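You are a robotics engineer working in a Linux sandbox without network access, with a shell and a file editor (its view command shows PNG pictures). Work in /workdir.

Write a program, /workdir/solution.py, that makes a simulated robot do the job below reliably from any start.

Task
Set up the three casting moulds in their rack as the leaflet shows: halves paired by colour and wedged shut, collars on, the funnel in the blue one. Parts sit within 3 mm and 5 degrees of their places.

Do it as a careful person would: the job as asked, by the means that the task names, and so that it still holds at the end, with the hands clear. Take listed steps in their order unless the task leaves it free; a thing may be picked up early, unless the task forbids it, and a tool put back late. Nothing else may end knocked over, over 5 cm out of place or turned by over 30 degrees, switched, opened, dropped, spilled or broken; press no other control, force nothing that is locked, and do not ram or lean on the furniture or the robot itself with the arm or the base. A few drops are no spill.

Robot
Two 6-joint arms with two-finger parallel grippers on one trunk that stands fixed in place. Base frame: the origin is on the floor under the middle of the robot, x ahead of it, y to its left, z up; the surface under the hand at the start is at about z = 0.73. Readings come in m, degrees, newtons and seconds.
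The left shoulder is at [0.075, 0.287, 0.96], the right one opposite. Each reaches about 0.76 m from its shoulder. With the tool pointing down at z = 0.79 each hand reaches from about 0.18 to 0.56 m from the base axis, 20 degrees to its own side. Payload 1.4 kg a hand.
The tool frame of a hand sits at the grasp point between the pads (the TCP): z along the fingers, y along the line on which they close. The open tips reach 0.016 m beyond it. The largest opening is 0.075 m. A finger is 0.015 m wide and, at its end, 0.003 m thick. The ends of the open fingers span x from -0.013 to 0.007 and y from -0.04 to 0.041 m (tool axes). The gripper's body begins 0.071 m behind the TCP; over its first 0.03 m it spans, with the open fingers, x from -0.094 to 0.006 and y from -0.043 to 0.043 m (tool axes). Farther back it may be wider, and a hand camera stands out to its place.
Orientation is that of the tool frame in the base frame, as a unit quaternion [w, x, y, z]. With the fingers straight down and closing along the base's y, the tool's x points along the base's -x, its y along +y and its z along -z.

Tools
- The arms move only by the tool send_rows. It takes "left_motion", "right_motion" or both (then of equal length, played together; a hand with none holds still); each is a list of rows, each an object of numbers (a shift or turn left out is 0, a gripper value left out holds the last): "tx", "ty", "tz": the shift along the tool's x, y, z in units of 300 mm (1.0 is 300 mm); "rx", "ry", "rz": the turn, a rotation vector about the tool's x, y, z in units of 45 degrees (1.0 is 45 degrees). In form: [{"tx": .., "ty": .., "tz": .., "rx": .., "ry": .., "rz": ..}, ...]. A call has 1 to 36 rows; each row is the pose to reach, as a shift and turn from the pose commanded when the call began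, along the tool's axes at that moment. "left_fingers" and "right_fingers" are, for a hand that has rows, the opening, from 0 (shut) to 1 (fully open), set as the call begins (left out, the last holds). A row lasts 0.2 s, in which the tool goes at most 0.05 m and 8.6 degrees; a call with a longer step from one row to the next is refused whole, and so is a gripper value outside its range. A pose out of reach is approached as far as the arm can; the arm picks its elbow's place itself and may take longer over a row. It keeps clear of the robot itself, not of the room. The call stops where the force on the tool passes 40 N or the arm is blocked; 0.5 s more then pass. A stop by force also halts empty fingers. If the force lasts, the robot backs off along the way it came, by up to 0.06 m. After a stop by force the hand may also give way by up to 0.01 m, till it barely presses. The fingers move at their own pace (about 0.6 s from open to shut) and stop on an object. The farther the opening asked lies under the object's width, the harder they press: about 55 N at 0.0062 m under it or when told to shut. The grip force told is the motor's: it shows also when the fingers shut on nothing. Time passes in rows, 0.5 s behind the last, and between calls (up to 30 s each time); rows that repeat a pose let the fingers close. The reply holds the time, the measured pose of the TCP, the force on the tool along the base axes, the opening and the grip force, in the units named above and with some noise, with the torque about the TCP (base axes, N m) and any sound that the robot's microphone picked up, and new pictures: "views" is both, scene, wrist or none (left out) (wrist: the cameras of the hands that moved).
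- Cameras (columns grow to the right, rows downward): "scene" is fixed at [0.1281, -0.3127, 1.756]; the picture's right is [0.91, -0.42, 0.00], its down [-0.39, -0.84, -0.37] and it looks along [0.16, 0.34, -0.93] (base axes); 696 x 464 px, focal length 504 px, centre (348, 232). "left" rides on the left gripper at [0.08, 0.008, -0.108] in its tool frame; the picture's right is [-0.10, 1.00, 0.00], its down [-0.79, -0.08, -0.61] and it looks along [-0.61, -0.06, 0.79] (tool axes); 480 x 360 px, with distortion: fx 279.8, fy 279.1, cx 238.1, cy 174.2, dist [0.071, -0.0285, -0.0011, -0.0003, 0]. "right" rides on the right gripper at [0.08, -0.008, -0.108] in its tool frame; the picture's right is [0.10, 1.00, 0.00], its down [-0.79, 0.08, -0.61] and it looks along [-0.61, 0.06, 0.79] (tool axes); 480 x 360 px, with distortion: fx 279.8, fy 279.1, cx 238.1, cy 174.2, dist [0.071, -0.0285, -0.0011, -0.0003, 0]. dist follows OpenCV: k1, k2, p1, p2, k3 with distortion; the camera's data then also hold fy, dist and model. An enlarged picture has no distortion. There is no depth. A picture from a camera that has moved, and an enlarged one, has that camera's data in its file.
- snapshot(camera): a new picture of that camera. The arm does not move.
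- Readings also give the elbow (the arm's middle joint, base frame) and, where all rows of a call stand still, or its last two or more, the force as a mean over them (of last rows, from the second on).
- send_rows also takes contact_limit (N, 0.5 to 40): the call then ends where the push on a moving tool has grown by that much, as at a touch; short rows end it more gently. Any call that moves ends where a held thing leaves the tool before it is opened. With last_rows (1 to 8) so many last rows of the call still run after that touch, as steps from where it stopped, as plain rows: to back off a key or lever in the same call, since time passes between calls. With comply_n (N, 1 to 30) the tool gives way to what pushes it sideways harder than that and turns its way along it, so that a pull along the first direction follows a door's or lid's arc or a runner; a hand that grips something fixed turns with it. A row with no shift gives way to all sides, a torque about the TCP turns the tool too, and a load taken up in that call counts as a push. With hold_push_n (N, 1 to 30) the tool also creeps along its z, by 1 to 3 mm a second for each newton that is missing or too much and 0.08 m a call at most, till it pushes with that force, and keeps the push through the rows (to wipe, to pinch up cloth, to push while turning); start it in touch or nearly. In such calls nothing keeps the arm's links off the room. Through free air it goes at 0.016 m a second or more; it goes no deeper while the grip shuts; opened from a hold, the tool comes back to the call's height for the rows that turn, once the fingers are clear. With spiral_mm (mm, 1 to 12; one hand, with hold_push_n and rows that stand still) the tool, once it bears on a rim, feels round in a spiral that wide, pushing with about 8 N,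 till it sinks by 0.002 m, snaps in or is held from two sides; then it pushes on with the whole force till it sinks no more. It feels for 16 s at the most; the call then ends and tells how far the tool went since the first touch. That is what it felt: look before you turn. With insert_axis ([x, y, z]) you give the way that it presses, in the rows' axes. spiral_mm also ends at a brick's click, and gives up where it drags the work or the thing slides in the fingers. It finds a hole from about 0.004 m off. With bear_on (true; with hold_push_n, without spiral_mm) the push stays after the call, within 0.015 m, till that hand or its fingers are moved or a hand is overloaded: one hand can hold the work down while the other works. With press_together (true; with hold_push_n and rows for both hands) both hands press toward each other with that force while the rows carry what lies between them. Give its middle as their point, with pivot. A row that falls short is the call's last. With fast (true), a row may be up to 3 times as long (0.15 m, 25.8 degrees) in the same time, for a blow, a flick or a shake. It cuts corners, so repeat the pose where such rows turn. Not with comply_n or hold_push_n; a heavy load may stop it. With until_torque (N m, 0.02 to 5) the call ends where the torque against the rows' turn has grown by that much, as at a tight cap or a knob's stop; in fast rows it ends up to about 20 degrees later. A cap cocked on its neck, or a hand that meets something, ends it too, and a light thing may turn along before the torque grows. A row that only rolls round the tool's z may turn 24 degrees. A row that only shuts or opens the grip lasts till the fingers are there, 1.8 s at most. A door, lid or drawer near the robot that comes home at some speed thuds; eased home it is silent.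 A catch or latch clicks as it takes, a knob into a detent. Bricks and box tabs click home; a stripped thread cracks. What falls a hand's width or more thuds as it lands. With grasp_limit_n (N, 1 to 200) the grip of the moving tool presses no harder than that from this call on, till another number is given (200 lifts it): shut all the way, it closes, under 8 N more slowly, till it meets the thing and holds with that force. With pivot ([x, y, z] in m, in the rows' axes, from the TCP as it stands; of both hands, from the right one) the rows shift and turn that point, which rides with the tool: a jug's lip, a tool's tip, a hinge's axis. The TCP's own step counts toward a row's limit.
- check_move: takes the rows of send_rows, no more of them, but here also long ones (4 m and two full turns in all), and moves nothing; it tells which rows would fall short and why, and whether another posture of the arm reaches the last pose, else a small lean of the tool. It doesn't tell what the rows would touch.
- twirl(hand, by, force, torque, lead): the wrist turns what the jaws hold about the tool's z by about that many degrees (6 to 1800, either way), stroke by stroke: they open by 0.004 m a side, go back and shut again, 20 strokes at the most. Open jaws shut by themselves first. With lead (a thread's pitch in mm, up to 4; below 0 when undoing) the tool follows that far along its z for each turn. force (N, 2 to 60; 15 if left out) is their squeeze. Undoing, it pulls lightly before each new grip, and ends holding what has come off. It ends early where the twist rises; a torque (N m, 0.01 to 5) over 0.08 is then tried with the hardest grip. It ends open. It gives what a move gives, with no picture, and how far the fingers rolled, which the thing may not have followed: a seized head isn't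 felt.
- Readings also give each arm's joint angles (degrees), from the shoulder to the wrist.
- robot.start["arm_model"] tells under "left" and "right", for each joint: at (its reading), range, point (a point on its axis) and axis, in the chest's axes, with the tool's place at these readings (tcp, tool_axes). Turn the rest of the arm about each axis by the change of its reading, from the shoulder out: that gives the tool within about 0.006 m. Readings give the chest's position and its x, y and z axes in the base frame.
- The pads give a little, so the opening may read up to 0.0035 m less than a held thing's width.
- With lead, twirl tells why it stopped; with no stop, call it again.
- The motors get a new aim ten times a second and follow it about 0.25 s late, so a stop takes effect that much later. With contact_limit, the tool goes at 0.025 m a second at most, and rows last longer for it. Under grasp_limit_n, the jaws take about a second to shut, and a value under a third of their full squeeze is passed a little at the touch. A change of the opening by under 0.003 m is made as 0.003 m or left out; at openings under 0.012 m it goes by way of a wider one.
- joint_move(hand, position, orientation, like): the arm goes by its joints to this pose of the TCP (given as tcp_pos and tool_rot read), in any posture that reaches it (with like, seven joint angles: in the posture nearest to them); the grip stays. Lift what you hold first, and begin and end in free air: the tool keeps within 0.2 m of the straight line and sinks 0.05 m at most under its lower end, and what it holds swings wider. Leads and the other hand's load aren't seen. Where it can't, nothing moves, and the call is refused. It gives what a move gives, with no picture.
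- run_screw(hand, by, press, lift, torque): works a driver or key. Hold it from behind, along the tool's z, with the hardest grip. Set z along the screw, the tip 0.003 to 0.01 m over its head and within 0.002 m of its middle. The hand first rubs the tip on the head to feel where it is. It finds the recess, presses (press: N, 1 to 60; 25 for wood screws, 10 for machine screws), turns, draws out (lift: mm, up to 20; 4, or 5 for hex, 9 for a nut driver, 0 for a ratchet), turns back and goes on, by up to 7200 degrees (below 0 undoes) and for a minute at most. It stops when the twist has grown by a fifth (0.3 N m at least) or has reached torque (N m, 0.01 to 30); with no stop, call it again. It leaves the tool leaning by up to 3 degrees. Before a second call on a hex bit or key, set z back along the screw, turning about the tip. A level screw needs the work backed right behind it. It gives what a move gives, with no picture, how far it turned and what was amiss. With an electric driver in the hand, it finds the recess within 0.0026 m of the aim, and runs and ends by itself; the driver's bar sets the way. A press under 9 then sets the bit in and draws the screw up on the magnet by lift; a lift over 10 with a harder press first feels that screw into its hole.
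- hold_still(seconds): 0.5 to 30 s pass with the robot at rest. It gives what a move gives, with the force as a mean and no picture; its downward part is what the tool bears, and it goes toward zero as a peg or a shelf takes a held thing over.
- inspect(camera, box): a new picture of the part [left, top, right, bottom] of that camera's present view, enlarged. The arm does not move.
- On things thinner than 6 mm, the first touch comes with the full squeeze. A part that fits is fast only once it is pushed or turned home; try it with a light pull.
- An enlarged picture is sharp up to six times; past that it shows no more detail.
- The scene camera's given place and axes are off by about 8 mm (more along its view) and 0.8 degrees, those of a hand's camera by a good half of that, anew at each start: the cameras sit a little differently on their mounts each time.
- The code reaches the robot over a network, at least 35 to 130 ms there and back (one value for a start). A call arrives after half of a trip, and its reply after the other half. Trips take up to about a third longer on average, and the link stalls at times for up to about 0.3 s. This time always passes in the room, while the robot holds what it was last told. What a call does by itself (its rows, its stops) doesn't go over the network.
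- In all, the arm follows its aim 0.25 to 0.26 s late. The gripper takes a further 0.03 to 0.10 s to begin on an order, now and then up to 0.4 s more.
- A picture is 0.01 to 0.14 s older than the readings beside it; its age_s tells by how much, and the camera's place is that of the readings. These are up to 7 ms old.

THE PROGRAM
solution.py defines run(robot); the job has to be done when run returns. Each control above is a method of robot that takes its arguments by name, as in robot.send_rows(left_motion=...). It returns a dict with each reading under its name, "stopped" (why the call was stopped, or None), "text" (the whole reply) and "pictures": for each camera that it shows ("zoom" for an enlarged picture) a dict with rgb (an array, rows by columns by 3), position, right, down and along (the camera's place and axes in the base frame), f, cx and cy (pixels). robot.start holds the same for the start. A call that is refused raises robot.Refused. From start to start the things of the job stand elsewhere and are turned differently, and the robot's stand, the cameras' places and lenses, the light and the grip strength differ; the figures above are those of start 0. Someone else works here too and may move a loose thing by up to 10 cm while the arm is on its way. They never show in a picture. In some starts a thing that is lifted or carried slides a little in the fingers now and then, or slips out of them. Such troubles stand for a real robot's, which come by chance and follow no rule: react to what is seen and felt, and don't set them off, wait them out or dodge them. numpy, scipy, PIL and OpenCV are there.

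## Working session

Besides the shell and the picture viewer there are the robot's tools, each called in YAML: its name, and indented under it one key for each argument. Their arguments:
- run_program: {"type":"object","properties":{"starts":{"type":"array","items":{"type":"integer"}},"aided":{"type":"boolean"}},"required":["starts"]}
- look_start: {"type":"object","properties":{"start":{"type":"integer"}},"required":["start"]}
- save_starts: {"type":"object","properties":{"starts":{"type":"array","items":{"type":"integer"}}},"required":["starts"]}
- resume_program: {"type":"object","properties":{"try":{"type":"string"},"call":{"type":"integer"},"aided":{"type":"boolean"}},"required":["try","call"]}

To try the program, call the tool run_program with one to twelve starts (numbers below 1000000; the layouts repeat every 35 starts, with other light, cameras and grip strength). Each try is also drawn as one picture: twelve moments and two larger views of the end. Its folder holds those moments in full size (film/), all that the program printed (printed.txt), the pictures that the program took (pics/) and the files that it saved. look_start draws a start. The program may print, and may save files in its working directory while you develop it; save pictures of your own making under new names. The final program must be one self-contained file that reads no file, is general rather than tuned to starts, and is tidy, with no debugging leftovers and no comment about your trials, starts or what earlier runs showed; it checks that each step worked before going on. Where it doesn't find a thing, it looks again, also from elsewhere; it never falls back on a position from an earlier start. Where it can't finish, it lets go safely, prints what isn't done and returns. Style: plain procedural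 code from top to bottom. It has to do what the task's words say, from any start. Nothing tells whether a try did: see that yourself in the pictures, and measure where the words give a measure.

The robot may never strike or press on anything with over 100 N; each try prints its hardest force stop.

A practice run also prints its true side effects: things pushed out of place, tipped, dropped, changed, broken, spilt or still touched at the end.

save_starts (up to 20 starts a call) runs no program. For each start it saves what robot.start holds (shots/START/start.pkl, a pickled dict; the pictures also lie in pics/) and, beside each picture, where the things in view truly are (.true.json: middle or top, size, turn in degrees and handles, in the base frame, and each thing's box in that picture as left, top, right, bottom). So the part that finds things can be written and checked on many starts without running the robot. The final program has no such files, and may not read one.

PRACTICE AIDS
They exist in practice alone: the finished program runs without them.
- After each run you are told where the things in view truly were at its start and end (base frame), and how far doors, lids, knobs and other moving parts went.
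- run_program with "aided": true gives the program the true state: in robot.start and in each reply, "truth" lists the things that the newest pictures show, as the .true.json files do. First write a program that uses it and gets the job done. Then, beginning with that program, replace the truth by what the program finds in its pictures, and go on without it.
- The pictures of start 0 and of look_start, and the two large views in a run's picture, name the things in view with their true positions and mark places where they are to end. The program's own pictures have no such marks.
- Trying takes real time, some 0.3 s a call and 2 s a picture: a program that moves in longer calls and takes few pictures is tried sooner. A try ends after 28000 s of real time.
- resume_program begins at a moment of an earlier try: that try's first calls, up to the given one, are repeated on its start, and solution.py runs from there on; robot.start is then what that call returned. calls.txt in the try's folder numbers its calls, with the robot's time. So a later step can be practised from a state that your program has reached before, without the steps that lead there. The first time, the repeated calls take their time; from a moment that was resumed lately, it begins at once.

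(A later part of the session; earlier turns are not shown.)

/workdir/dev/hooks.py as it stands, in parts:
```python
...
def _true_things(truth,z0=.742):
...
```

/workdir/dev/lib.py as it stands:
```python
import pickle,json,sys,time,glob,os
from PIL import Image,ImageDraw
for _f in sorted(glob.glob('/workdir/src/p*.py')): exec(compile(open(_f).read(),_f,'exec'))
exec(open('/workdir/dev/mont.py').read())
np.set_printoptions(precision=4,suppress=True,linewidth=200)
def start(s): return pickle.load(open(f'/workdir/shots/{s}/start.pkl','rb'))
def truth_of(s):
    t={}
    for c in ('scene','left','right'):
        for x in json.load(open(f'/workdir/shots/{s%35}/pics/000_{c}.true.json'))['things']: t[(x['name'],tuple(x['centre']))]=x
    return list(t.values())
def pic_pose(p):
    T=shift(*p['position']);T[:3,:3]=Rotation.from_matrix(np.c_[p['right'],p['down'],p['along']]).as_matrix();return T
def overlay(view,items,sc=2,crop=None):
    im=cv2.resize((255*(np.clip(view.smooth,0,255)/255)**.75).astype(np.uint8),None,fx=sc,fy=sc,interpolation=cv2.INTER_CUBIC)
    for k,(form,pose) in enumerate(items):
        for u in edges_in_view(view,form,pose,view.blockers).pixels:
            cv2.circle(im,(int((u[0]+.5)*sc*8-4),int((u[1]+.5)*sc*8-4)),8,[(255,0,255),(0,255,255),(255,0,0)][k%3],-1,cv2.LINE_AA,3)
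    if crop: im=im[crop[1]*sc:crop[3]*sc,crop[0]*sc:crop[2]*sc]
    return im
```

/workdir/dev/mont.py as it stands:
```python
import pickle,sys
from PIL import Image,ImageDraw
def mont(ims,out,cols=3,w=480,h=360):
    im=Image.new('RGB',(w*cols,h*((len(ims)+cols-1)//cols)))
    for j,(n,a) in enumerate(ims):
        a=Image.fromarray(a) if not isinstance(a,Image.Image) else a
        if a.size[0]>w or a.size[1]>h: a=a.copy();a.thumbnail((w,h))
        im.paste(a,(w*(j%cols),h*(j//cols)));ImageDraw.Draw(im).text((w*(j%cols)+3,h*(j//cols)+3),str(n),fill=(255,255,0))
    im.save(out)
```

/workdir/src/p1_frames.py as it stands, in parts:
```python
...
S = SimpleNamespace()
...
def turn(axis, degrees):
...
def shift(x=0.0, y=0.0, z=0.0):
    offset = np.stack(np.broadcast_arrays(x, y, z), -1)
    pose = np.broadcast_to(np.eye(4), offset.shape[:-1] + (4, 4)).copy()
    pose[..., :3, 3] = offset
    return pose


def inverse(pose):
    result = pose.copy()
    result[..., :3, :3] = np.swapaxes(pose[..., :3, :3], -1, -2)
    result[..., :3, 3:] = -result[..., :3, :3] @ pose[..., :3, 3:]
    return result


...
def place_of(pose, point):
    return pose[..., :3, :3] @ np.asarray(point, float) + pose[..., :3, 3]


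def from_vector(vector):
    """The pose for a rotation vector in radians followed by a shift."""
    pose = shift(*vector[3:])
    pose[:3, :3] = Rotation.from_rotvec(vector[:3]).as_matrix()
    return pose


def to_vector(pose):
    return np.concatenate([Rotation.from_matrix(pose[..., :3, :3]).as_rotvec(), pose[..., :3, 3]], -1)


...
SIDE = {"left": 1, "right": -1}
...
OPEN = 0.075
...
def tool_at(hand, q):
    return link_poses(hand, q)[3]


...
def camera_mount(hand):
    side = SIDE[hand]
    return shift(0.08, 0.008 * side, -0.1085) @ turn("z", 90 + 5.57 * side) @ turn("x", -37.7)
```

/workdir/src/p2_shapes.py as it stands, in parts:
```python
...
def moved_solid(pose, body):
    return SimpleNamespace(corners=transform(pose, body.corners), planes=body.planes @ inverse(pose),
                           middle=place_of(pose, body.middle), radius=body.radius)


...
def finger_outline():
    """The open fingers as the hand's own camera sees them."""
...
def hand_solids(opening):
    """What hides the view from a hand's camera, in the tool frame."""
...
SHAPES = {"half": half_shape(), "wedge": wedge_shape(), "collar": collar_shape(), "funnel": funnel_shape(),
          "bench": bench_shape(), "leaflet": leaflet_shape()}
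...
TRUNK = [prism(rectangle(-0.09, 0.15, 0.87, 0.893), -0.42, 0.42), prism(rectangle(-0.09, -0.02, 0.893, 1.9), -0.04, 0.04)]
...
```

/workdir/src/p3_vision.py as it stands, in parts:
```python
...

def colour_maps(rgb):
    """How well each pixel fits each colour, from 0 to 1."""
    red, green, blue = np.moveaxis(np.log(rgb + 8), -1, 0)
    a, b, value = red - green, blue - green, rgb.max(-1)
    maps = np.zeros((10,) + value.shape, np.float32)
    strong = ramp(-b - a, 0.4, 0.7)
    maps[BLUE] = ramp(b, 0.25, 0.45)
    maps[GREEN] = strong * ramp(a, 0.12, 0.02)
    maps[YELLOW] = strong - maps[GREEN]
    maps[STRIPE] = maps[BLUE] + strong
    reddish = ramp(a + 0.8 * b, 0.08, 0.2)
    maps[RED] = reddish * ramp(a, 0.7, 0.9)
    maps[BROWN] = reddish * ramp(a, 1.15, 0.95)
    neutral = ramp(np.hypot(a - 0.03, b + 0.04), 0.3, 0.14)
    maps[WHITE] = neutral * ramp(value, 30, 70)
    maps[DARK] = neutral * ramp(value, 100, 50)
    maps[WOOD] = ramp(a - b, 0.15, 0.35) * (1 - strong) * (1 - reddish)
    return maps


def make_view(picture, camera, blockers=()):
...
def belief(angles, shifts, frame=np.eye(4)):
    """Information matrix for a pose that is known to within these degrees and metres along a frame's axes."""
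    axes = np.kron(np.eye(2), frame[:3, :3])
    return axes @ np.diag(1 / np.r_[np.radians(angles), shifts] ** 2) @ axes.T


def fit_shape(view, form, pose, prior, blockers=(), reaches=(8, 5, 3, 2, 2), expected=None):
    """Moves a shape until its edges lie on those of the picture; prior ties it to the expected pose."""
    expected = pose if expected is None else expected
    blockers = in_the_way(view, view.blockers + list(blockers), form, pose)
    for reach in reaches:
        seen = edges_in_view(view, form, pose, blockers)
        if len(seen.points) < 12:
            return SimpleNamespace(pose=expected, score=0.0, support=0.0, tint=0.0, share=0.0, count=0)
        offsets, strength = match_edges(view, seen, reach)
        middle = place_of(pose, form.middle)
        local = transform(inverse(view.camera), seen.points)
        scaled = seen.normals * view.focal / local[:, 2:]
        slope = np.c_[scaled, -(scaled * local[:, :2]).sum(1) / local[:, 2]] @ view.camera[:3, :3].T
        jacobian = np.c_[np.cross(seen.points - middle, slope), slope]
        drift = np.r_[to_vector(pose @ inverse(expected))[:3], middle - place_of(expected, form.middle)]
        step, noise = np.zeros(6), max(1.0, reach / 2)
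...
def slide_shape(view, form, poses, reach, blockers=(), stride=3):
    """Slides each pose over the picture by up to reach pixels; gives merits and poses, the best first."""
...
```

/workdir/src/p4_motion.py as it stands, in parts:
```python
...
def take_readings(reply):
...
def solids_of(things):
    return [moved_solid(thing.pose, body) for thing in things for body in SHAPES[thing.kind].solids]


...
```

run_program:
  starts: [8,16,24,26,60,68]
  aided: true

```text
start 8: the program ran to its end; ended at 134 s after 78 calls; force stops 0; side effects: none; picture: runs/012_start8/film.png
truly, at the start (base frame, m): blue-striped mould half middle [0.321, 0.305, 0.784], turned -84.0 degrees; blue-striped mould half middle [0.396, -0.239, 0.784], turned 142.0 degrees; wooden wedge middle [0.206, 0.155, 0.777], turned -90.0 degrees; pouring collar middle [0.28, 0.399, 0.755], turned -37.0 degrees; green-striped mould half middle [0.37, 0.425, 0.784], turned 85.0 degrees; green-striped mould half middle [0.264, 0.113, 0.784], turned 171.0 degrees; wooden wedge middle [0.206, 0.08, 0.777], turned -90.0 degrees; pouring collar middle [0.248, 0.314, 0.755], turned -136.0 degrees; yellow-striped mould half middle [0.566, 0.359, 0.744], turned 117.0 degrees; yellow-striped mould half middle [0.469, -0.083, 0.784], turned 87.0 degrees; wooden wedge middle [0.206, 0.005, 0.777], turned -90.0 degrees; pouring collar middle [0.26, -0.111, 0.755], turned -150.0 degrees; slip funnel middle [0.296, -0.247, 0.76], turned -49.0 degrees; casting rack middle [0.369, 0.08, 0.777], turned -90.0 degrees; casting mould board middle [0.325, 0.08, 0.748], turned -90.0 degrees; casting mould leaflet middle [0.617, -0.057, 0.863], turned -90.0 degrees
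truly, at the end (base frame, m): blue-striped mould half middle [0.321, 0.305, 0.784], turned -84.0 degrees; blue-striped mould half middle [0.396, -0.239, 0.784], turned 142.0 degrees; wooden wedge middle [0.206, 0.155, 0.777], turned -90.0 degrees; pouring collar middle [0.28, 0.399, 0.755], turned -37.0 degrees; green-striped mould half middle [0.37, 0.425, 0.784], turned 85.0 degrees; green-striped mould half middle [0.264, 0.113, 0.784], turned 171.0 degrees; wooden wedge middle [0.206, 0.08, 0.777], turned -90.0 degrees; pouring collar middle [0.248, 0.314, 0.755], turned -136.0 degrees; yellow-striped mould half middle [0.566, 0.359, 0.744], turned 117.0 degrees; yellow-striped mould half middle [0.469, -0.083, 0.784], turned 87.0 degrees; wooden wedge middle [0.206, 0.005, 0.777], turned -90.0 degrees; pouring collar middle [0.26, -0.111, 0.755], turned -150.0 degrees; slip funnel middle [0.296, -0.247, 0.76], turned -49.0 degrees; casting rack middle [0.369, 0.08, 0.777], turned -90.0 degrees; casting mould board middle [0.325, 0.08, 0.748], turned -90.0 degrees; casting mould leaflet middle [0.617, -0.057, 0.863], turned -90.0 degrees

start 16: the program ran to its end; ended at 113 s after 80 calls; force stops 0; side effects: none; picture: runs/012_start16/film.png
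truly, at the start (base frame, m): blue-striped mould half middle [0.356, 0.574, 0.784], turned -94.0 degrees; blue-striped mould half middle [0.355, -0.176, 0.784], turned -14.0 degrees; wooden wedge middle [0.225, 0.326, 0.746], turned 98.0 degrees; pouring collar middle [0.297, 0.511, 0.755], turned 105.0 degrees; green-striped mould half middle [0.266, 0.582, 0.784], turned -89.0 degrees; green-striped mould half middle [0.247, -0.109, 0.784], turned 113.0 degrees; wooden wedge middle [0.206, 0.18, 0.777], turned -90.0 degrees; pouring collar middle [0.298, 0.402, 0.755], turned 86.0 degrees; yellow-striped mould half middle [0.41, 0.449, 0.784], turned 112.0 degrees; yellow-striped mould half middle [0.472, 0.224, 0.784], turned -63.0 degrees; wooden wedge middle [0.206, 0.105, 0.777], turned -90.0 degrees; pouring collar middle [0.267, 0.038, 0.755], turned 114.0 degrees; slip funnel middle [0.25, -0.185, 0.773], turned -90.0 degrees; casting rack middle [0.369, 0.18, 0.777], turned -90.0 degrees; casting mould board middle [0.325, 0.18, 0.748], turned -90.0 degrees; casting mould leaflet middle [0.632, 0.27, 0.863], turned -89.0 degrees
truly, at the end (base frame, m): blue-striped mould half middle [0.356, 0.574, 0.784], turned -94.0 degrees; blue-striped mould half middle [0.355, -0.176, 0.784], turned -14.0 degrees; wooden wedge middle [0.225, 0.326, 0.746], turned 98.0 degrees; pouring collar middle [0.297, 0.511, 0.755], turned 105.0 degrees; green-striped mould half middle [0.266, 0.582, 0.784], turned -89.0 degrees; green-striped mould half middle [0.247, -0.109, 0.784], turned 113.0 degrees; wooden wedge middle [0.206, 0.18, 0.777], turned -90.0 degrees; pouring collar middle [0.298, 0.402, 0.755], turned 86.0 degrees; yellow-striped mould half middle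 [0.41, 0.449, 0.784], turned 112.0 degrees; yellow-striped mould half middle [0.472, 0.224, 0.784], turned -63.0 degrees; wooden wedge middle [0.206, 0.105, 0.777], turned -90.0 degrees; slip funnel middle [0.25, -0.185, 0.773], turned -90.0 degrees; casting rack middle [0.369, 0.18, 0.777], turned -90.0 degrees; casting mould board middle [0.325, 0.18, 0.748], turned -90.0 degrees; casting mould leaflet middle [0.632, 0.27, 0.863], turned -89.0 degrees; kiln stack board middle [0.445, 0.18, 0.579], turned -90.0 degrees

start 24: the program ran to its end; ended at 113 s after 70 calls; force stops 0; side effects: none; picture: runs/012_start24/film.png
truly, at the start (base frame, m): blue-striped mould half middle [0.491, 0.679, 0.784], turned -14.0 degrees; blue-striped mould half middle [0.59, -0.016, 0.784], turned 134.0 degrees; wooden wedge middle [0.306, 0.355, 0.777], turned -90.0 degrees; pouring collar middle [0.387, 0.613, 0.755], turned -143.0 degrees; green-striped mould half middle [0.578, 0.565, 0.784], turned -103.0 degrees; green-striped mould half middle [0.479, -0.022, 0.784], turned -156.0 degrees; wooden wedge middle [0.306, 0.28, 0.777], turned -90.0 degrees; pouring collar middle [0.393, 0.519, 0.755], turned 35.0 degrees; yellow-striped mould half middle [0.369, 0.439, 0.784], turned -45.0 degrees; yellow-striped mould half middle [0.451, -0.129, 0.784], turned 2.0 degrees; wooden wedge middle [0.359, 0.167, 0.746], turned -30.0 degrees; pouring collar middle [0.375, 0.078, 0.755], turned -173.0 degrees; slip funnel middle [0.392, -0.038, 0.76], turned -88.0 degrees
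truly, at the end (base frame, m): blue-striped mould half middle [0.491, 0.679, 0.784], turned -14.0 degrees; blue-striped mould half middle [0.59, -0.016, 0.784], turned 134.0 degrees; wooden wedge middle [0.306, 0.355, 0.777], turned -90.0 degrees; pouring collar middle [0.387, 0.613, 0.755], turned -143.0 degrees; green-striped mould half middle [0.578, 0.565, 0.784], turned -103.0 degrees; green-striped mould half middle [0.479, -0.022, 0.784], turned -156.0 degrees; wooden wedge middle [0.306, 0.28, 0.777], turned -90.0 degrees; pouring collar middle [0.393, 0.519, 0.755], turned 35.0 degrees; yellow-striped mould half middle [0.369, 0.439, 0.784], turned -45.0 degrees; wooden wedge middle [0.359, 0.167, 0.746], turned -30.0 degrees; pouring collar middle [0.375, 0.078, 0.755], turned -173.0 degrees; slip funnel middle [0.392, -0.038, 0.76], turned -88.0 degrees; casting rack middle [0.469, 0.28, 0.777], turned -90.0 degrees; casting mould board middle [0.425, 0.28, 0.748], turned -90.0 degrees; casting mould leaflet middle [0.726, 0.274, 0.863], turned -95.0 degrees
no leaflet

start 26: the program ran to its end; ended at 122 s after 74 calls; force stops 0; side effects: none; picture: runs/012_start26/film.png
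truly, at the start (base frame, m): blue-striped mould half middle [0.678, 0.034, 0.784], turned -132.0 degrees; blue-striped mould half middle [0.319, -0.292, 0.784], turned -36.0 degrees; wooden wedge middle [0.467, 0.176, 0.777], turned -135.0 degrees; pouring collar middle [0.709, 0.302, 0.755], turned 95.0 degrees; green-striped mould half middle [0.81, 0.167, 0.784], turned 145.0 degrees; green-striped mould half middle [0.365, -0.139, 0.784], turned 45.0 degrees; wooden wedge middle [0.438, 0.097, 0.761], turned -135.0 degrees; pouring collar middle [0.571, 0.196, 0.755], turned -106.0 degrees; yellow-striped mould half middle [0.784, 0.289, 0.784], turned -149.0 degrees; yellow-striped mould half middle [0.387, -0.208, 0.784], turned -99.0 degrees; wooden wedge middle [0.361, 0.07, 0.777], turned -135.0 degrees; pouring collar middle [0.23, -0.144, 0.755], turned -80.0 degrees; slip funnel middle [0.229, -0.245, 0.772], turned 131.0 degrees; casting rack middle [0.53, 0.008, 0.777], turned -135.0 degrees; casting mould board middle [0.499, 0.039, 0.748], turned -135.0 degrees
truly, at the end (base frame, m): blue-striped mould half middle [0.678, 0.034, 0.784], turned -132.0 degrees; blue-striped mould half middle [0.319, -0.292, 0.784], turned -36.0 degrees; wooden wedge middle [0.467, 0.176, 0.777], turned -135.0 degrees; pouring collar middle [0.709, 0.302, 0.755], turned 95.0 degrees; green-striped mould half middle [0.81, 0.167, 0.784], turned 145.0 degrees; green-striped mould half middle [0.365, -0.139, 0.784], turned 45.0 degrees; wooden wedge middle [0.438, 0.097, 0.761], turned -135.0 degrees; pouring collar middle [0.571, 0.196, 0.755], turned -106.0 degrees; yellow-striped mould half middle [0.784, 0.289, 0.784], turned -149.0 degrees; yellow-striped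 mould half middle [0.387, -0.208, 0.784], turned -99.0 degrees; wooden wedge middle [0.361, 0.07, 0.777], turned -135.0 degrees; slip funnel middle [0.229, -0.245, 0.772], turned 131.0 degrees; casting rack middle [0.53, 0.008, 0.777], turned -135.0 degrees; casting mould board middle [0.499, 0.039, 0.748], turned -135.0 degrees; casting mould leaflet middle [0.723, -0.177, 0.863], turned -140.0 degrees
no leaflet

start 60: the program ran to its end; ended at 138 s after 80 calls; force stops 0; side effects: none; picture: runs/012_start60/film.png
truly, at the start (base frame, m): blue-striped mould half middle [0.435, 0.402, 0.784], turned 10.0 degrees; blue-striped mould half middle [0.387, -0.217, 0.784], turned -164.0 degrees; wooden wedge middle [0.267, 0.208, 0.746], turned 99.0 degrees; pouring collar middle [0.251, 0.437, 0.755], turned 15.0 degrees; green-striped mould half middle [0.478, 0.226, 0.784], turned 91.0 degrees; green-striped mould half middle [0.332, -0.147, 0.784], turned 48.0 degrees; wooden wedge middle [0.206, 0.08, 0.777], turned -90.0 degrees; pouring collar middle [0.255, 0.3, 0.755], turned -90.0 degrees; yellow-striped mould half middle [0.404, 0.293, 0.784], turned -177.0 degrees; yellow-striped mould half middle [0.446, -0.143, 0.784], turned -19.0 degrees; wooden wedge middle [0.242, 0.016, 0.746], turned 0.0 degrees; pouring collar middle [0.264, -0.222, 0.755], turned 87.0 degrees; slip funnel middle [0.35, -0.299, 0.772], turned -89.0 degrees; casting rack middle [0.369, 0.08, 0.777], turned -90.0 degrees; casting mould board middle [0.325, 0.08, 0.748], turned -90.0 degrees; casting mould leaflet middle [0.641, 0.156, 0.863], turned -82.0 degrees
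truly, at the end (base frame, m): blue-striped mould half middle [0.435, 0.402, 0.784], turned 10.0 degrees; blue-striped mould half middle [0.387, -0.217, 0.784], turned -164.0 degrees; wooden wedge middle [0.267, 0.208, 0.746], turned 99.0 degrees; pouring collar middle [0.251, 0.437, 0.755], turned 15.0 degrees; green-striped mould half middle [0.478, 0.226, 0.784], turned 91.0 degrees; green-striped mould half middle [0.332, -0.147, 0.784], turned 48.0 degrees; wooden wedge middle [0.206, 0.08, 0.777], turned -90.0 degrees; pouring collar middle [0.255, 0.3, 0.755], turned -90.0 degrees; yellow-striped mould half middle [0.404, 0.293, 0.784], turned -177.0 degrees; yellow-striped mould half middle [0.446, -0.143, 0.784], turned -19.0 degrees; wooden wedge middle [0.242, 0.016, 0.746], turned 0.0 degrees; pouring collar middle [0.264, -0.222, 0.755], turned 87.0 degrees; slip funnel middle [0.35, -0.299, 0.772], turned -89.0 degrees; casting rack middle [0.369, 0.08, 0.777], turned -90.0 degrees; casting mould board middle [0.325, 0.08, 0.748], turned -90.0 degrees; casting mould leaflet middle [0.641, 0.156, 0.863], turned -82.0 degrees

start 68: the program ran to its end; ended at 133 s after 76 calls; force stops 0; side effects: none; picture: runs/012_start68/film.png
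truly, at the start (base frame, m): blue-striped mould half middle [0.473, 0.421, 0.784], turned -149.0 degrees; blue-striped mould half middle [0.346, -0.139, 0.784], turned -67.0 degrees; wooden wedge middle [0.206, 0.205, 0.777], turned -90.0 degrees; pouring collar middle [0.243, 0.512, 0.755], turned -147.0 degrees; green-striped mould half middle [0.33, 0.475, 0.784], turned -63.0 degrees; green-striped mould half middle [0.423, -0.233, 0.784], turned 170.0 degrees; wooden wedge middle [0.206, 0.13, 0.777], turned -90.0 degrees; pouring collar middle [0.28, 0.371, 0.755], turned -146.0 degrees; yellow-striped mould half middle [0.368, 0.387, 0.784], turned 35.0 degrees; yellow-striped mould half middle [0.405, -0.066, 0.784], turned -14.0 degrees; wooden wedge middle [0.206, 0.055, 0.777], turned -90.0 degrees; pouring collar middle [0.24, -0.058, 0.755], turned -74.0 degrees; slip funnel middle [0.298, -0.183, 0.761], turned 131.0 degrees; casting rack middle [0.369, 0.13, 0.777], turned -90.0 degrees; casting mould board middle [0.325, 0.13, 0.748], turned -90.0 degrees; tall kiln prop middle [0.38, -0.19, 0.624], turned -90.0 degrees
truly, at the end (base frame, m): blue-striped mould half middle [0.473, 0.421, 0.784], turned -149.0 degrees; blue-striped mould half middle [0.346, -0.139, 0.784], turned -67.0 degrees; wooden wedge middle [0.206, 0.205, 0.777], turned -90.0 degrees; pouring collar middle [0.243, 0.512, 0.755], turned -147.0 degrees; green-striped mould half middle [0.33, 0.475, 0.784], turned -63.0 degrees; green-striped mould half middle [0.423, -0.233, 0.784], turned 170.0 degrees; wooden wedge middle [0.206, 0.13, 0.777], turned -90.0 degrees; pouring collar middle [0.28, 0.371, 0.755], turned -146.0 degrees; yellow-striped mould half middle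 [0.368, 0.387, 0.784], turned 35.0 degrees; yellow-striped mould half middle [0.405, -0.066, 0.784], turned -14.0 degrees; wooden wedge middle [0.206, 0.055, 0.777], turned -90.0 degrees; pouring collar middle [0.24, -0.058, 0.755], turned -74.0 degrees; slip funnel middle [0.298, -0.183, 0.761], turned 131.0 degrees; casting rack middle [0.369, 0.13, 0.777], turned -90.0 degrees; casting mould board middle [0.325, 0.13, 0.748], turned -90.0 degrees; casting mould leaflet middle [0.622, 0.16, 0.863], turned -89.0 degrees
no leaflet
```

```bash
cd /workdir && cat >> dev/lib.py <<'E'
exec(open('/workdir/dev/hooks.py').read())
DATA=['011_start0','011_start10','011_start18','012_start8','012_start16','012_start24','012_start26','012_start60','012_start68']
def load(run):
    log=pickle.load(open(f'/workdir/runs/{run}/log.pkl','rb'));out=[];S.read={};S.opening={};prev=None;dirs={h:np.zeros(6) for h in SIDE}
    for i,(name,k,m,tag) in enumerate(log):
        if 'left_tcp_pos' in m:
            take_readings(m)
            if prev:
                for h in SIDE: dirs[h]=np.where(abs(S.read[h]-prev[h])>.3,np.sign(S.read[h]-prev[h]),dirs[h])
            prev=dict(S.read)
        for c,p in m['pictures'].items():
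            f=f'/workdir/runs/{run}/pics/{i:03d}_{c}.png'
            if not os.path.exists(f): continue
            h=c if c in SIDE else k.get('camera') if c=='zoom' else None
            out.append(SimpleNamespace(i=i,cam=c,hand=h,file=f,p=p,q=S.read.get(h),opening=S.opening.get(h),dirs=dirs.get(h),truth=m.get('truth'),tag=tag))
    return out
def picture(o): return dict(o.p,rgb=np.array(Image.open(o.file).convert('RGB')))
def run_truth(run,obs):
    tt={}
    for o in obs:
        for t in o.truth or []: tt[t['name'],tuple(np.round(t['centre'],2))]=t
    return _true_things(tt.values())
E
cat >> src/p3_vision.py <<'E'


def find_shape(view, form, poses, reach, prior, blockers=(), tries=3, expected=None):
    """The best fit that comes of sliding these poses over the picture."""
    starts = slide_shape(view, form, poses, reach, blockers)[:tries]
    fits = [fit_shape(view, form, pose, prior, blockers, expected=expected) for _, pose in starts]
    return max(fits, key=lambda fit: fit.score, default=NO_FIT)
E
python - <<'E'
s=open('/workdir/src/p3_vision.py').read()
s=s.replace("return SimpleNamespace(pose=expected, score=0.0, support=0.0, tint=0.0, share=0.0, count=0)","return NO_FIT")
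s=s.replace("def colour_maps","NO_FIT = SimpleNamespace(score=0.0, support=0.0, tint=0.0, share=0.0, count=0)\n\n\ndef colour_maps")
open('/workdir/src/p3_vision.py','w').write(s)
E
cat > tmp/c1.py <<'E'
exec(open('dev/lib.py').read())
F=finger_outline();res={}
for run in DATA[int(sys.argv[1])::2]:
    obs=load(run);th=run_truth(run,obs);B=[t for t in th if t.kind=='bench'][0].pose;mount={};out=[];t0=time.time()
    for h in SIDE:
        X=[]
        for o in [o for o in obs if o.cam==h][:4]:
            v=make_view(picture(o),camera_mount(h))
            r=find_shape(v,F,shift(*np.outer(camera_mount(h)[:3,2],np.arange(-.012,.013,.003))),33,belief([.4]*3,[.005]*3),tries=4,expected=np.eye(4))
            X.append(np.r_[to_vector(r.pose),r.support])
        X=np.array(X);mount[h]=inverse(from_vector(np.median(X[:,:6],0)))@camera_mount(h);print(run,h,X[:,6].round(2),(X[:,3:6].std(0)*1000).round(2),(X[0,3:6]*1000).round(1))
    for o in obs:
        if o.cam not in SIDE: continue
        T=tool_at(o.hand,o.q);v=make_view(picture(o),T@mount[o.hand],[moved_solid(T,b) for b in hand_solids(OPEN)]+TRUNK)
        f=SHAPES['bench'];r=find_shape(v,f,np.array([shift(z=z)@B@turn('z',a) for a in (-4,-2,0,2,4) for z in (-.008,0,.008)]),45,belief([3]*3,[.015]*3),solids_of([t for t in th if t.kind not in('bench','leaflet') and not t.tilt]),tries=3,expected=B)
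        if r.count: o.M=inverse(r.pose)@v.camera;o.score=r.score;o.support=r.support;o.tint=r.tint;o.count=r.count;o.info=r.information;out.append(o)
    print(time.time()-t0,' '.join('%d:%.2f/%.2f'%(o.count,o.support,o.tint) for o in out))
    pickle.dump((B,mount,out),open(f'tmp/fit_{run}.pkl','wb'))
E
export OMP_NUM_THREADS=1; python tmp/c1.py 0 > tmp/o0 & python tmp/c1.py 1 > tmp/o1; wait; cat tmp/o0; grep -v : tmp/o1
```

```text
011_start0 left [0.83 0.93 0.86 0.79] [0.1  0.04 0.23] [ 6.6 -1.6  0.8]
011_start0 right [0.94 0.94 0.46 0.95] [3.19 0.1  4.49] [-0.3 -1.5  2.3]
2.6158502101898193 515:0.69/0.85 513:0.64/0.90 583:0.63/0.88 624:0.65/0.78 128:0.18/0.18 254:0.13/0.24 563:0.15/0.20 333:0.12/0.11 291:0.13/0.26 331:0.14/0.29 479:0.13/0.23 220:0.17/0.45 302:0.19/0.21 291:0.26/0.20
011_start18 left [0.79 0.81 0.87 0.89] [0.05 0.02 0.1 ] [-3.   3.  -3.4]
011_start18 right [0.91 0.57 0.92 0.93] [1.4  0.54 2.68] [-6.   0.3  9.8]
2.2383687496185303 369:0.62/0.88 400:0.70/0.95 487:0.62/0.90 384:0.57/0.91 396:0.13/0.21 338:0.21/0.31 349:0.21/0.27 212:0.17/0.31 482:0.19/0.40 167:0.08/0.46 248:0.14/0.22 324:0.16/0.29 268:0.22/0.66
012_start16 left [0.92 0.92 0.88 0.84] [0.07 0.02 0.07] [ 8.  -1.5 -3.4]
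012_start16 right [0.87 0.84 0.88 0.85] [0.12 0.04 0.07] [ 1.7 -2.8 -2.7]
2.4232850074768066 487:0.66/0.94 354:0.76/0.90 557:0.74/0.97 302:0.67/0.96 306:0.11/0.18 580:0.21/0.21 296:0.28/0.30 354:0.17/0.23 255:0.22/0.45 193:0.17/0.73 376:0.12/0.24 256:0.20/0.32 377:0.16/0.25 396:0.16/0.29
012_start26 left [0.81 0.83 0.89 0.83] [0.06 0.02 0.17] [-1.   1.  -4.3]
012_start26 right [0.91 0.91 0.82 0.89] [0.03 0.03 0.14] [-2.2  0.9  3.6]
2.3309848308563232 437:0.60/0.88 537:0.69/0.94 393:0.55/0.67 167:0.22/0.09 300:0.18/0.14 500:0.20/0.22 259:0.20/0.38 357:0.16/0.16 346:0.25/0.52 465:0.09/0.20 367:0.22/0.32 501:0.17/0.24 550:0.21/0.20
012_start68 left [0.92 0.38 0.86 0.82] [2.07 0.06 2.74] [-3.6  3.  -2.3]
012_start68 right [0.36 0.88 0.93 0.85] [0.16 0.74 3.71] [-1.4 -1.1 -8.1]
2.2403600215911865 486:0.77/0.96 474:0.72/0.88 563:0.77/0.96 377:0.77/0.95 510:0.15/0.23 247:0.20/0.35 311:0.18/0.30 216:0.15/0.44 141:0.03/0.04 125:0.07/0.03 435:0.16/0.22 447:0.16/0.20 277:0.12/0.40 292:0.15/0.23
011_start10 left [0.94 0.37 0.76 0.95] [2.05 0.43 0.44] [-0.3  3.3 -3.7]
011_start10 right [0.38 0.91 0.94 0.87] [0.03 0.71 3.26] [-0.  -0.3 -4.2]
012_start8 left [0.93 0.91 0.87 0.91] [0.01 0.01 0.05] [-0.6 -1.3 -1. ]
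012_start8 right [0.54 0.57 0.9  0.83] [1.47 0.65 2.31] [ 0.5 -4.2 -2.7]
012_start24 left [0.91 0.92 0.88 0.87] [0.04 0.02 0.06] [-1.7  4.1  0.5]
012_start24 right [0.84 0.86 0.87 0.94] [0.06 0.03 0.12] [-0.8  1.   4.5]
012_start60 left [0.88 0.52 0.95 0.93] [0.73 0.49 1.91] [-3.8  0.2 11.2]
012_start60 right [0.88 0.9  0.86 0.89] [0.05 0.03 0.17] [ 0.9  4.2 -3.6]
```

```bash
cd /workdir && ls runs/011_start0/pics | grep png | head -16 | tr '\n' ' '; head -14 runs/011_start0/calls.txt | cut -c1-150; python -c "
import pickle
for i,l in enumerate(pickle.load(open('runs/011_start0/log.pkl','rb'))[:14]): print(i,l[0],l[1],list(l[2]['pictures']),'left_tcp_pos' in l[2])"
```

```text
000_left.png 000_right.png 000_scene.png 001_left.png 002_right.png 006_scene.png 009_left.png 011_left.png 013_left.png 016_left.png 018_left.png 021_left.png 023_left.png 026_left.png 029_left.png 031_left.png 1 1.4 s send_rows
2 2.8 s send_rows
3 5.0 s send_rows
4 7.2 s send_rows
5 7.3 s snapshot
6 12.9 s send_rows
7 13.0 s snapshot
8 15.0 s send_rows
9 15.1 s snapshot
10 16.7 s send_rows
11 16.8 s snapshot
12 22.0 s send_rows
13 22.1 s snapshot
14 25.8 s send_rows
0 None {} ['scene', 'right', 'left'] True
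1 send_rows {'views': 'wrist'} ['left'] True
2 send_rows {'views': 'wrist'} ['right'] True
3 send_rows {} [] True
4 send_rows {} [] True
5 snapshot {'camera': 'scene'} ['scene'] False
6 send_rows {} [] True
7 snapshot {'camera': 'left'} ['left'] False
8 send_rows {} [] True
9 snapshot {'camera': 'left'} ['left'] False
10 send_rows {} [] True
11 snapshot {'camera': 'left'} ['left'] False
12 send_rows {} [] True
13 snapshot {'camera': 'left'} ['left'] False
```

```bash
cd /workdir && python - <<'E'
s=open('dev/lib.py').read()
s=s.replace("""            f=f'/workdir/runs/{run}/pics/{i:03d}_{c}.png'
            if not os.path.exists(f): continue
""","""            if not files[c]: continue
            f=files[c].pop(0)
""").replace("    for i,(name,k,m,tag) in enumerate(log):","    files={c:sorted(glob.glob(f'/workdir/runs/{run}/pics/*_{c}.png'),key=lambda f:int(os.path.basename(f).split('_')[0])) for c in ('left','right','scene','zoom')}\n    for i,(name,k,m,tag) in enumerate(log):")
open('dev/lib.py','w').write(s)
s=open('tmp/c1.py').read()
s=s.replace("np.arange(-.012,.013,.003))),33,belief([.4]*3,[.005]*3),tries=4","np.arange(-.014,.015,.002))),33,belief([.4]*3,[.005]*3),tries=6").replace("np.median(X[:,:6],0)","X[X[:,6]>X[:,6].max()-.15,:6].mean(0)").replace(";print(run,h,X[:,6].round(2),(X[:,3:6].std(0)*1000).round(2),(X[0,3:6]*1000).round(1))",";print(X[:,6].round(2),end='')")
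open('tmp/c1.py','w').write(s)
E
export OMP_NUM_THREADS=1; python tmp/c1.py 0 > tmp/o0 & python tmp/c1.py 1 > tmp/o1; wait; cat tmp/o0
```

```text
[0.83 0.93 0.86 0.79][0.94 0.94 0.79 0.96]5.440654754638672 514:0.70/0.85 513:0.64/0.90 583:0.63/0.88 624:0.65/0.78 98:0.58/0.97 116:0.69/0.90 251:0.69/0.89 192:0.67/0.78 365:0.69/0.98 129:0.78/0.97 381:0.64/0.98 497:0.66/0.91 277:0.65/0.99 303:0.72/0.98 282:0.67/0.98 220:0.66/0.79 283:0.67/0.98 365:0.71/0.89 368:0.67/0.98 359:0.69/1.00 204:0.73/0.92 222:0.57/0.77 328:0.71/0.86 322:0.50/0.41 276:0.71/0.88 634:0.66/0.75 252:0.73/0.99 440:0.71/0.98 340:0.72/0.86 295:0.79/0.99 277:0.77/0.97 348:0.74/0.98 241:0.73/0.98 266:0.78/0.98
[0.79 0.81 0.85 0.87][0.91 0.8  0.92 0.94]4.646399259567261 361:0.58/0.86 401:0.70/0.95 489:0.63/0.90 382:0.57/0.91 474:0.69/0.95 156:0.77/0.94 396:0.61/0.89 358:0.61/0.92 588:0.72/0.97 496:0.66/0.90 493:0.69/0.94 265:0.72/0.91 381:0.72/0.98 469:0.71/0.96 382:0.73/0.97 294:0.73/0.97 488:0.71/0.94 276:0.64/0.94 227:0.70/0.95 179:0.68/0.96 451:0.64/0.93 258:0.70/0.98 278:0.65/0.98 320:0.61/0.87 368:0.72/1.00 419:0.73/0.99 362:0.69/1.00 359:0.59/0.84 298:0.51/0.84
[0.92 0.46 0.92 0.55][0.87 0.84 0.85 0.77]5.281695365905762 489:0.66/0.93 353:0.76/0.90 557:0.74/0.97 302:0.67/0.96 184:0.75/0.95 133:0.60/0.97 263:0.74/0.99 541:0.78/0.96 259:0.80/0.96 253:0.79/0.90 433:0.80/0.95 236:0.77/0.99 324:0.76/0.97 311:0.71/0.99 256:0.74/0.98 292:0.74/0.99 381:0.79/0.98 246:0.73/0.99 254:0.55/0.96 255:0.68/0.98 144:0.71/0.96 142:0.80/1.00 562:0.71/0.92 567:0.59/0.74 173:0.64/0.98 544:0.67/0.95 439:0.71/0.99 236:0.72/0.97 326:0.72/0.97 305:0.68/0.98 259:0.76/0.99 354:0.71/0.99 346:0.72/0.97
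[0.81 0.83 0.89 0.83][0.91 0.58 0.82 0.89]5.168499708175659 437:0.60/0.88 534:0.69/0.94 394:0.54/0.68 109:0.70/0.98 222:0.69/0.96 321:0.74/0.96 422:0.66/0.90 281:0.59/0.98 149:0.77/0.94 559:0.69/0.96 490:0.67/0.95 249:0.74/0.97 380:0.76/0.97 194:0.78/0.92 238:0.77/0.98 254:0.58/0.91 295:0.76/0.97 306:0.81/0.96 198:0.66/0.99 374:0.80/0.99 282:0.65/0.96 415:0.71/0.97 158:0.68/0.96 401:0.74/0.89 281:0.59/0.95 464:0.71/0.97 607:0.75/0.93 335:0.66/0.99 300:0.71/0.97 326:0.73/0.99
[0.92 0.38 0.92 0.86][0.58 0.88 0.93 0.85]5.129432678222656 486:0.77/0.96 474:0.72/0.88 563:0.77/0.96 377:0.77/0.95 261:0.70/0.98 287:0.78/0.97 152:0.77/0.88 532:0.76/0.98 407:0.72/0.97 222:0.73/0.99 303:0.74/0.93 350:0.74/0.99 355:0.76/1.00 339:0.76/0.98 249:0.75/0.99 315:0.77/1.00 100:0.70/0.96 281:0.70/0.98 141:0.76/0.97 162:0.66/0.94 118:0.70/0.99 497:0.73/0.94 532:0.71/0.86 506:0.77/0.95 454:0.74/0.98 381:0.79/0.98 343:0.77/0.99 459:0.77/0.93 228:0.76/1.00 284:0.80/0.97
```

```bash
cd /workdir && cat > tmp/c2.py <<'E'
exec(open('dev/lib.py').read())
from scipy.optimize import least_squares
def levers(q):
    s=np.radians(np.cumsum(q[...,1:4],-1)-(0,90,90));w=.1*np.cos(s[...,2]);e=w+.25*np.cos(s[...,1]-.24)
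    return np.stack([0*w,e+.264*np.sin(s[...,0])-.3,e-.25,3*w,0*w,0*w],-1)
def grav(h,q):
    # torque of a unit mass at the gripper's middle about each joint
    P=lambda q:place_of(tool_at(h,q),(-.03,0,-.1))[...,2]
    return np.stack([(P(q+np.eye(6)[j]*.01)-P(q))/np.radians(.01) for j in range(6)],-1)
variants={'off':[0],'off+mount':[0,3],'off+lever':[0,1],'off+dir':[0,2],'off+grav':[0,5],'off+gsign':[0,6],'off+scale':[0,4],'off+sin':[0,7,8],'off+geom':[0,9],'all':[0,2,3,4,5,6,9]}
tot={k:[] for k in variants}
for run in DATA:
    B,mount,obs=pickle.load(open(f'tmp/fit_{run}.pkl','rb'))
    for h in SIDE:
        O=[o for o in obs if o.hand==h and o.support>.6 and o.count>230]
        if len(O)<9: continue
        q=np.array([o.q for o in O]);d=np.array([o.dirs for o in O]);Tm=B@np.array([o.M for o in O])@inverse(mount[h]);L=levers(q);G=grav(h,q)
        for name,use in variants.items():
            def f(y,raw=False):
                x=np.zeros((10,6));x[use]=y.reshape(-1,6)
                dq=x[0]+x[1]*L+x[2]*d+x[4]*(q-q.mean(0))/100+x[5]*(G-G.mean(0))*3+x[6]*np.tanh(G/.01)*.3+x[7]*np.sin(np.radians(2*q))*.3+x[8]*np.cos(np.radians(2*q))*.3
                T=from_vector(x[9]*([.003]*3+[.003]*3))@tool_at(h,q+dq)@from_vector(x[3]*([.003]*3+[.001]*3))
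                E=to_vector(inverse(T)@Tm);E[:,3:]+=np.cross(E[:,:3],[0,0,.08]);E=np.c_[np.degrees(E[:,:3]),E[:,3:]*1000]
                return (E,x) if raw else np.r_[(E/([.2]*3+[.7]*3)).ravel(),y/np.repeat([4 if u==0 else 1.5 for u in use],6)]
            r=least_squares(f,np.zeros(6*len(use)),loss='soft_l1');E,x=f(r.x,True);tot[name].append(E)
            if name==sys.argv[1]: print(run[4:],h[0],len(O),np.sqrt((E**2).mean(0)).round(1),*[x[u].round(1) for u in use])
for k,v in tot.items(): print(k,(np.median(abs(np.vstack(v)),0)*1.48).round(2))
E
python tmp/c2.py off+dir
```

```text
start0 l 12 [0.4 0.9 0.2 1.1 1.2 1.9] [ 1.7 -0.3 -0.  -0.7  2.7 -1. ] [-0.1 -0.1 -0.1 -0.2 -0.1  0.1]
start0 r 14 [0.2 0.4 0.1 0.9 1.  1.1] [-0.5  1.6 -1.4  1.6 -0.2 -4.6] [-0.3 -0.  -0.1 -0.1 -0.1 -0.1]
start10 l 12 [0.4 0.4 0.1 0.8 0.7 0.9] [ 0.9 -0.1 -0.1 -0.5  1.5 -1.4] [-0.1  0.   0.  -0.  -0.  -0. ]
start10 r 15 [0.3 0.6 0.1 1.2 0.6 1.3] [ 0.4  0.5 -0.4  0.1  1.4 -0.1] [-0.2 -0.  -0.1 -0.2 -0.1 -0.1]
start18 l 14 [0.3 0.3 0.1 1.3 1.1 1.5] [ 0.1  1.2 -2.1  1.9  1.   2.1] [-0.2 -0.   0.  -0.1 -0.  -0. ]
start8 l 10 [0.3 0.3 0.1 1.  1.2 1. ] [ 1.5 -0.  -0.1 -0.8  2.3 -1.8] [-0.1 -0.1 -0.1 -0.1  0.1 -0. ]
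start8 r 11 [0.4 0.4 0.1 1.  1.3 2.5] [ 0.9 -0.5  1.3 -2.1  0.8  0. ] [-0.2  0.2  0.1  0.1 -0.1  0. ]
start16 l 14 [0.3 0.3 0.1 1.8 2.5 1.4] [-0.9  1.6 -1.5  1.8 -0.2  2.7] [-0.2 -0.3 -0.  -0.2  0.   0.1]
start16 r 12 [0.2 0.5 0.2 0.9 0.7 1.2] [ 0.2  1.1 -1.   0.9  1.4 -0.9] [-0.2 -0.   0.   0.  -0.1 -0.1]
start24 l 16 [0.4 0.5 0.1 0.9 1.4 1.7] [ 0.3  0.1 -0.4  0.   1.3  2.5] [-0.1  0.  -0.  -0.1 -0.1 -0.1]
start24 r 9 [0.3 0.4 0.2 1.4 1.5 2.3] [ 0.5  1.1 -1.6  0.9  1.4 -1.2] [-0.2 -0.1 -0.  -0.  -0.1 -0. ]
start26 l 10 [0.6 0.5 0.2 1.4 1.7 3.6] [ 1.  -0.4 -0.1 -0.9  2.   1.8] [ 0.   0.   0.1 -0.1  0.1  0.1]
start26 r 9 [0.2 0.2 0.2 4.3 1.  3.3] [ 1.4 -1.5  2.  -2.9  1.8 -0.6] [-0.2  0.  -0.2  0.1 -0.  -0.1]
start60 l 11 [0.5 0.5 0.1 2.7 3.5 1.7] [-1.9  2.2 -1.9  2.5 -3.  -4.4] [-0.1 -0.1  0.1 -0.2  0.1 -0.1]
start60 r 14 [0.4 0.5 0.2 2.1 2.4 4. ] [ 1.  -1.8  2.9 -3.6  0.1  4.4] [-0.1  0.2 -0.1 -0.1 -0.1  0. ]
start68 l 12 [0.6 0.5 0.1 1.4 1.7 0.7] [-0.8  0.7 -0.7  0.9 -0.5  0.6] [-0.2 -0.1 -0.1 -0.1  0.1 -0. ]
start68 r 11 [0.4 0.4 0.2 1.9 1.3 1.3] [-0.4  0.6  0.1  0.8  0.8  1.7] [-0.2  0.   0.  -0.  -0.1 -0.1]
off [0.32 0.4  0.18 1.5  1.48 1.56]
off+mount [0.28 0.3  0.19 1.01 1.26 1.58]
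off+lever [0.27 0.39 0.18 1.33 1.46 1.2 ]
off+dir [0.32 0.36 0.13 1.02 0.88 1.33]
off+grav [0.25 0.38 0.19 1.31 1.51 1.18]
off+gsign [0.29 0.34 0.17 1.28 1.41 1.55]
off+scale [0.26 0.34 0.2  0.98 1.14 1.17]
off+sin [0.23 0.34 0.18 0.93 1.07 0.94]
off+geom [0.31 0.32 0.17 0.93 0.78 0.84]
all [0.17 0.21 0.1  0.32 0.36 0.6 ]
```

```bash
cd /workdir && cat > tmp/c3.py <<'E'
exec(open('tmp/c2.py').read().split('variants=')[0])
D=[]
for run in DATA:
    B,mount,obs=pickle.load(open(f'tmp/fit_{run}.pkl','rb'));arms=[]
    for h in SIDE:
        O=[o for o in obs if o.hand==h and o.support>.6 and o.count>150]
        q=np.array([o.q for o in O]);d=np.array([o.dirs for o in O]);M=np.array([o.M for o in O]);mid=SHAPES['bench'].middle
        W=[]
        for o in O:
            T=tool_at(h,o.q);c=place_of(B,mid);r=c-place_of(T,(0,0,-.1))
            A=np.eye(6);A[3:,:3]=np.cross(np.eye(3),r).T
            C=np.linalg.inv(o.info)*2**2+A@np.diag(np.r_[np.radians([.1]*3),[.0006]*3]**2)@A.T
            W.append(np.linalg.inv(np.linalg.cholesky(C)))
        arms.append((h,q,d,M,np.array(W),mount[h],levers(q),grav(h,q)))
    D.append((run,B,arms))
mid=SHAPES['bench'].middle
def res(B,arms,x,g,raw=False):
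    out=[];Bx=B@from_vector(x[12:18]*[.001,.001,.005,.005,.005,.005])
    for k,(h,q,d,M,W,mt,L,G) in enumerate(arms):
        xx=x[18+k*18:36+k*18] if len(x)>18 else np.zeros(18)
        dq=x[6*k:6*k+6]*3+(g[:6]+xx[6:12]*.1*PD)*d+(g[6:12]+xx[12:18]*PL)*G*3
        C=tool_at(h,q+dq)@from_vector((g[12:18]+xx[:6]*PM)*([.004]*3+[.001]*3))@mt
        Mi=inverse(M);Mi[:,2,3]*=1+g[18]*.01
        A=C@Mi;E=np.c_[to_vector(A@inverse(Bx))[:,:3],place_of(A,mid)-place_of(Bx,mid)]
        if raw: 
            p=place_of(tool_at(h,q),(0,0,.1));out.append(np.c_[np.degrees(E[:,:3]),1000*(E[:,3:]+np.cross(E[:,:3],p-place_of(Bx,mid)))])
        else: out.append((W@E[...,None]).ravel())
    return np.vstack(out) if raw else np.r_[np.concatenate(out),x]
for name,free,PM,PD,PL in (('none',[],0,0,0),('shared',range(19),0,0,0),('+mount',range(19),1,0,0),('+dir',range(19),0,1,0),('+lever',range(19),0,0,1),('+all',range(19),1,1,1)):
    g=np.zeros(19);free=list(free);X=[np.zeros(54) for d in D]
    for it in range(4):
        H=np.eye(len(free))*1.;b=-g[free]*1.;keep=[];chi=0;n=0
        for (run,B,arms),x in zip(D,X):
            r=res(B,arms,x,g);w=1/np.sqrt(1+(r/2)**2);w[-54:]=1;chi+=(r*r*w*w).sum();n+=len(r)-54
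            A=np.array([(res(B,arms,x+e*1e-4,g)-r)/1e-4 for e in np.eye(54)]).T*w[:,None]
            G=np.array([(res(B,arms,x,g+np.eye(19)[k]*1e-4)-r)/1e-4 for k in free]).reshape(len(free),len(r)).T*w[:,None];r=r*w
            K=np.linalg.inv(A.T@A);H+=G.T@G-G.T@A@K@A.T@G;b-=G.T@r-G.T@A@K@A.T@r;keep.append((K,A,G,r))
        dg=np.linalg.solve(H,b) if free else np.zeros(0);g[free]+=dg
        for x,(K,A,G,r) in zip(X,keep): x-=K@A.T@(r+G@dg)
    E=np.vstack([res(B,arms,x,g,True) for (run,B,arms),x in zip(D,X)])
    print(name,round(chi/n,2),(np.median(abs(E),0)*1.48).round(2),g[:6].round(2),g[6:12].round(2),g[12:].round(2))
    if name=='+all':
        for x in X: print((x[12:18]*[.057,.057,.29,5,5,5]).round(1),x[18:24].round(1),x[30:36].round(1))
E
python tmp/c3.py
```

```text
none 0.97 [0.3  0.48 0.22 1.15 1.17 1.08] [0. 0. 0. 0. 0. 0.] [0. 0. 0. 0. 0. 0.] [0. 0. 0. 0. 0. 0. 0.]
shared 0.67 [0.27 0.43 0.14 0.77 0.76 0.88] [-0.16 -0.03 -0.02 -0.04 -0.02 -0.05] [ 0.   -0.54 -0.46 -0.87 -1.13  0.84] [ 0.01  0.74 -0.04 -1.06  0.05  1.27 -0.22]
+mount 0.59 [0.23 0.37 0.11 0.68 0.63 0.85] [-0.15 -0.04 -0.03 -0.04 -0.03 -0.05] [ 0.   -0.53 -0.52 -0.71 -1.32  0.88] [-0.05  0.76 -0.03 -1.14  0.03  1.25 -0.29]
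+dir 0.64 [0.26 0.41 0.12 0.71 0.72 0.85] [-0.16 -0.04 -0.03 -0.04 -0.02 -0.05] [ 0.   -0.55 -0.48 -0.93 -1.18  0.64] [ 0.05  0.78 -0.03 -1.04  0.02  1.28 -0.21]
+lever 0.64 [0.27 0.4  0.13 0.7  0.67 0.9 ] [-0.15 -0.03 -0.03 -0.04 -0.02 -0.05] [ 0.   -0.48 -0.58 -0.86 -1.02  0.87] [-0.01  0.73 -0.04 -1.11  0.03  1.31 -0.24]
+all 0.54 [0.22 0.33 0.11 0.63 0.57 0.77] [-0.16 -0.04 -0.04 -0.04 -0.02 -0.05] [ 0.   -0.48 -0.69 -0.65 -1.1   0.71] [-0.03  0.79 -0.03 -1.18  0.01  1.32 -0.29]
[-0.   0.1 -0.6 -0.3 -3.1 -2.2] [-1.   0.2  0.1 -0.7 -0.5 -0. ] [ 0.  -0.2  0.6 -0.2  0.1  0.1]
[ 0.   0.1  0.1  0.4  0.7 -2.1] [ 0.8  0.1  0.1  0.2 -0.3 -0.5] [ 0.   0.2 -0.2 -0.4 -0.2  0. ]
[-0.1  0.   0.2 -3.5 -0.3 -2.6] [ 0.1 -0.1 -0.1  0.1  0.  -0.4] [ 0.  -0.2  0.   0.5 -0.6  0.1]
[ 0.   0.1  0.3  3.5  4.  -2.1] [ 0.1 -1.2  0.1  0.1 -0.2 -0.1] [ 0.   0.   0.1  0.5 -0.5 -0. ]
[-0.   0.   0.4 -7.4  0.8 -0.9] [ 1.   0.5 -0.1 -0.1  0.2  0.1] [ 0.   0.1  0.1 -0.5 -0.3  0. ]
[ 0.   0.1 -0.2  2.9 -0.8 -5.6] [ 0.2  0.5 -0.1  0.6 -0.   0.4] [ 0.   0.5  0.   0.1  0.  -0.1]
[-0.1  0.   0.3  5.1  8.5 -2.2] [ 0.4  1.2 -0.  -0.1  0.1 -0.5] [ 0.  -0.   0.   0.9  0.2  0. ]
[ 0.   0.1  1.5 -1.7  9.8 -4. ] [ 1.6  0.6  0.2 -0.  -0.6 -0.5] [ 0.  -0.1 -1.1 -0.8  0.5  0.1]
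[-0.   0.1  0.  -5.3 -0.4 -0.3] [ 0.5 -1.2  0.   0.3 -0.2 -0.2] [ 0.   0.  -0.4 -0.2 -0.4 -0. ]
```

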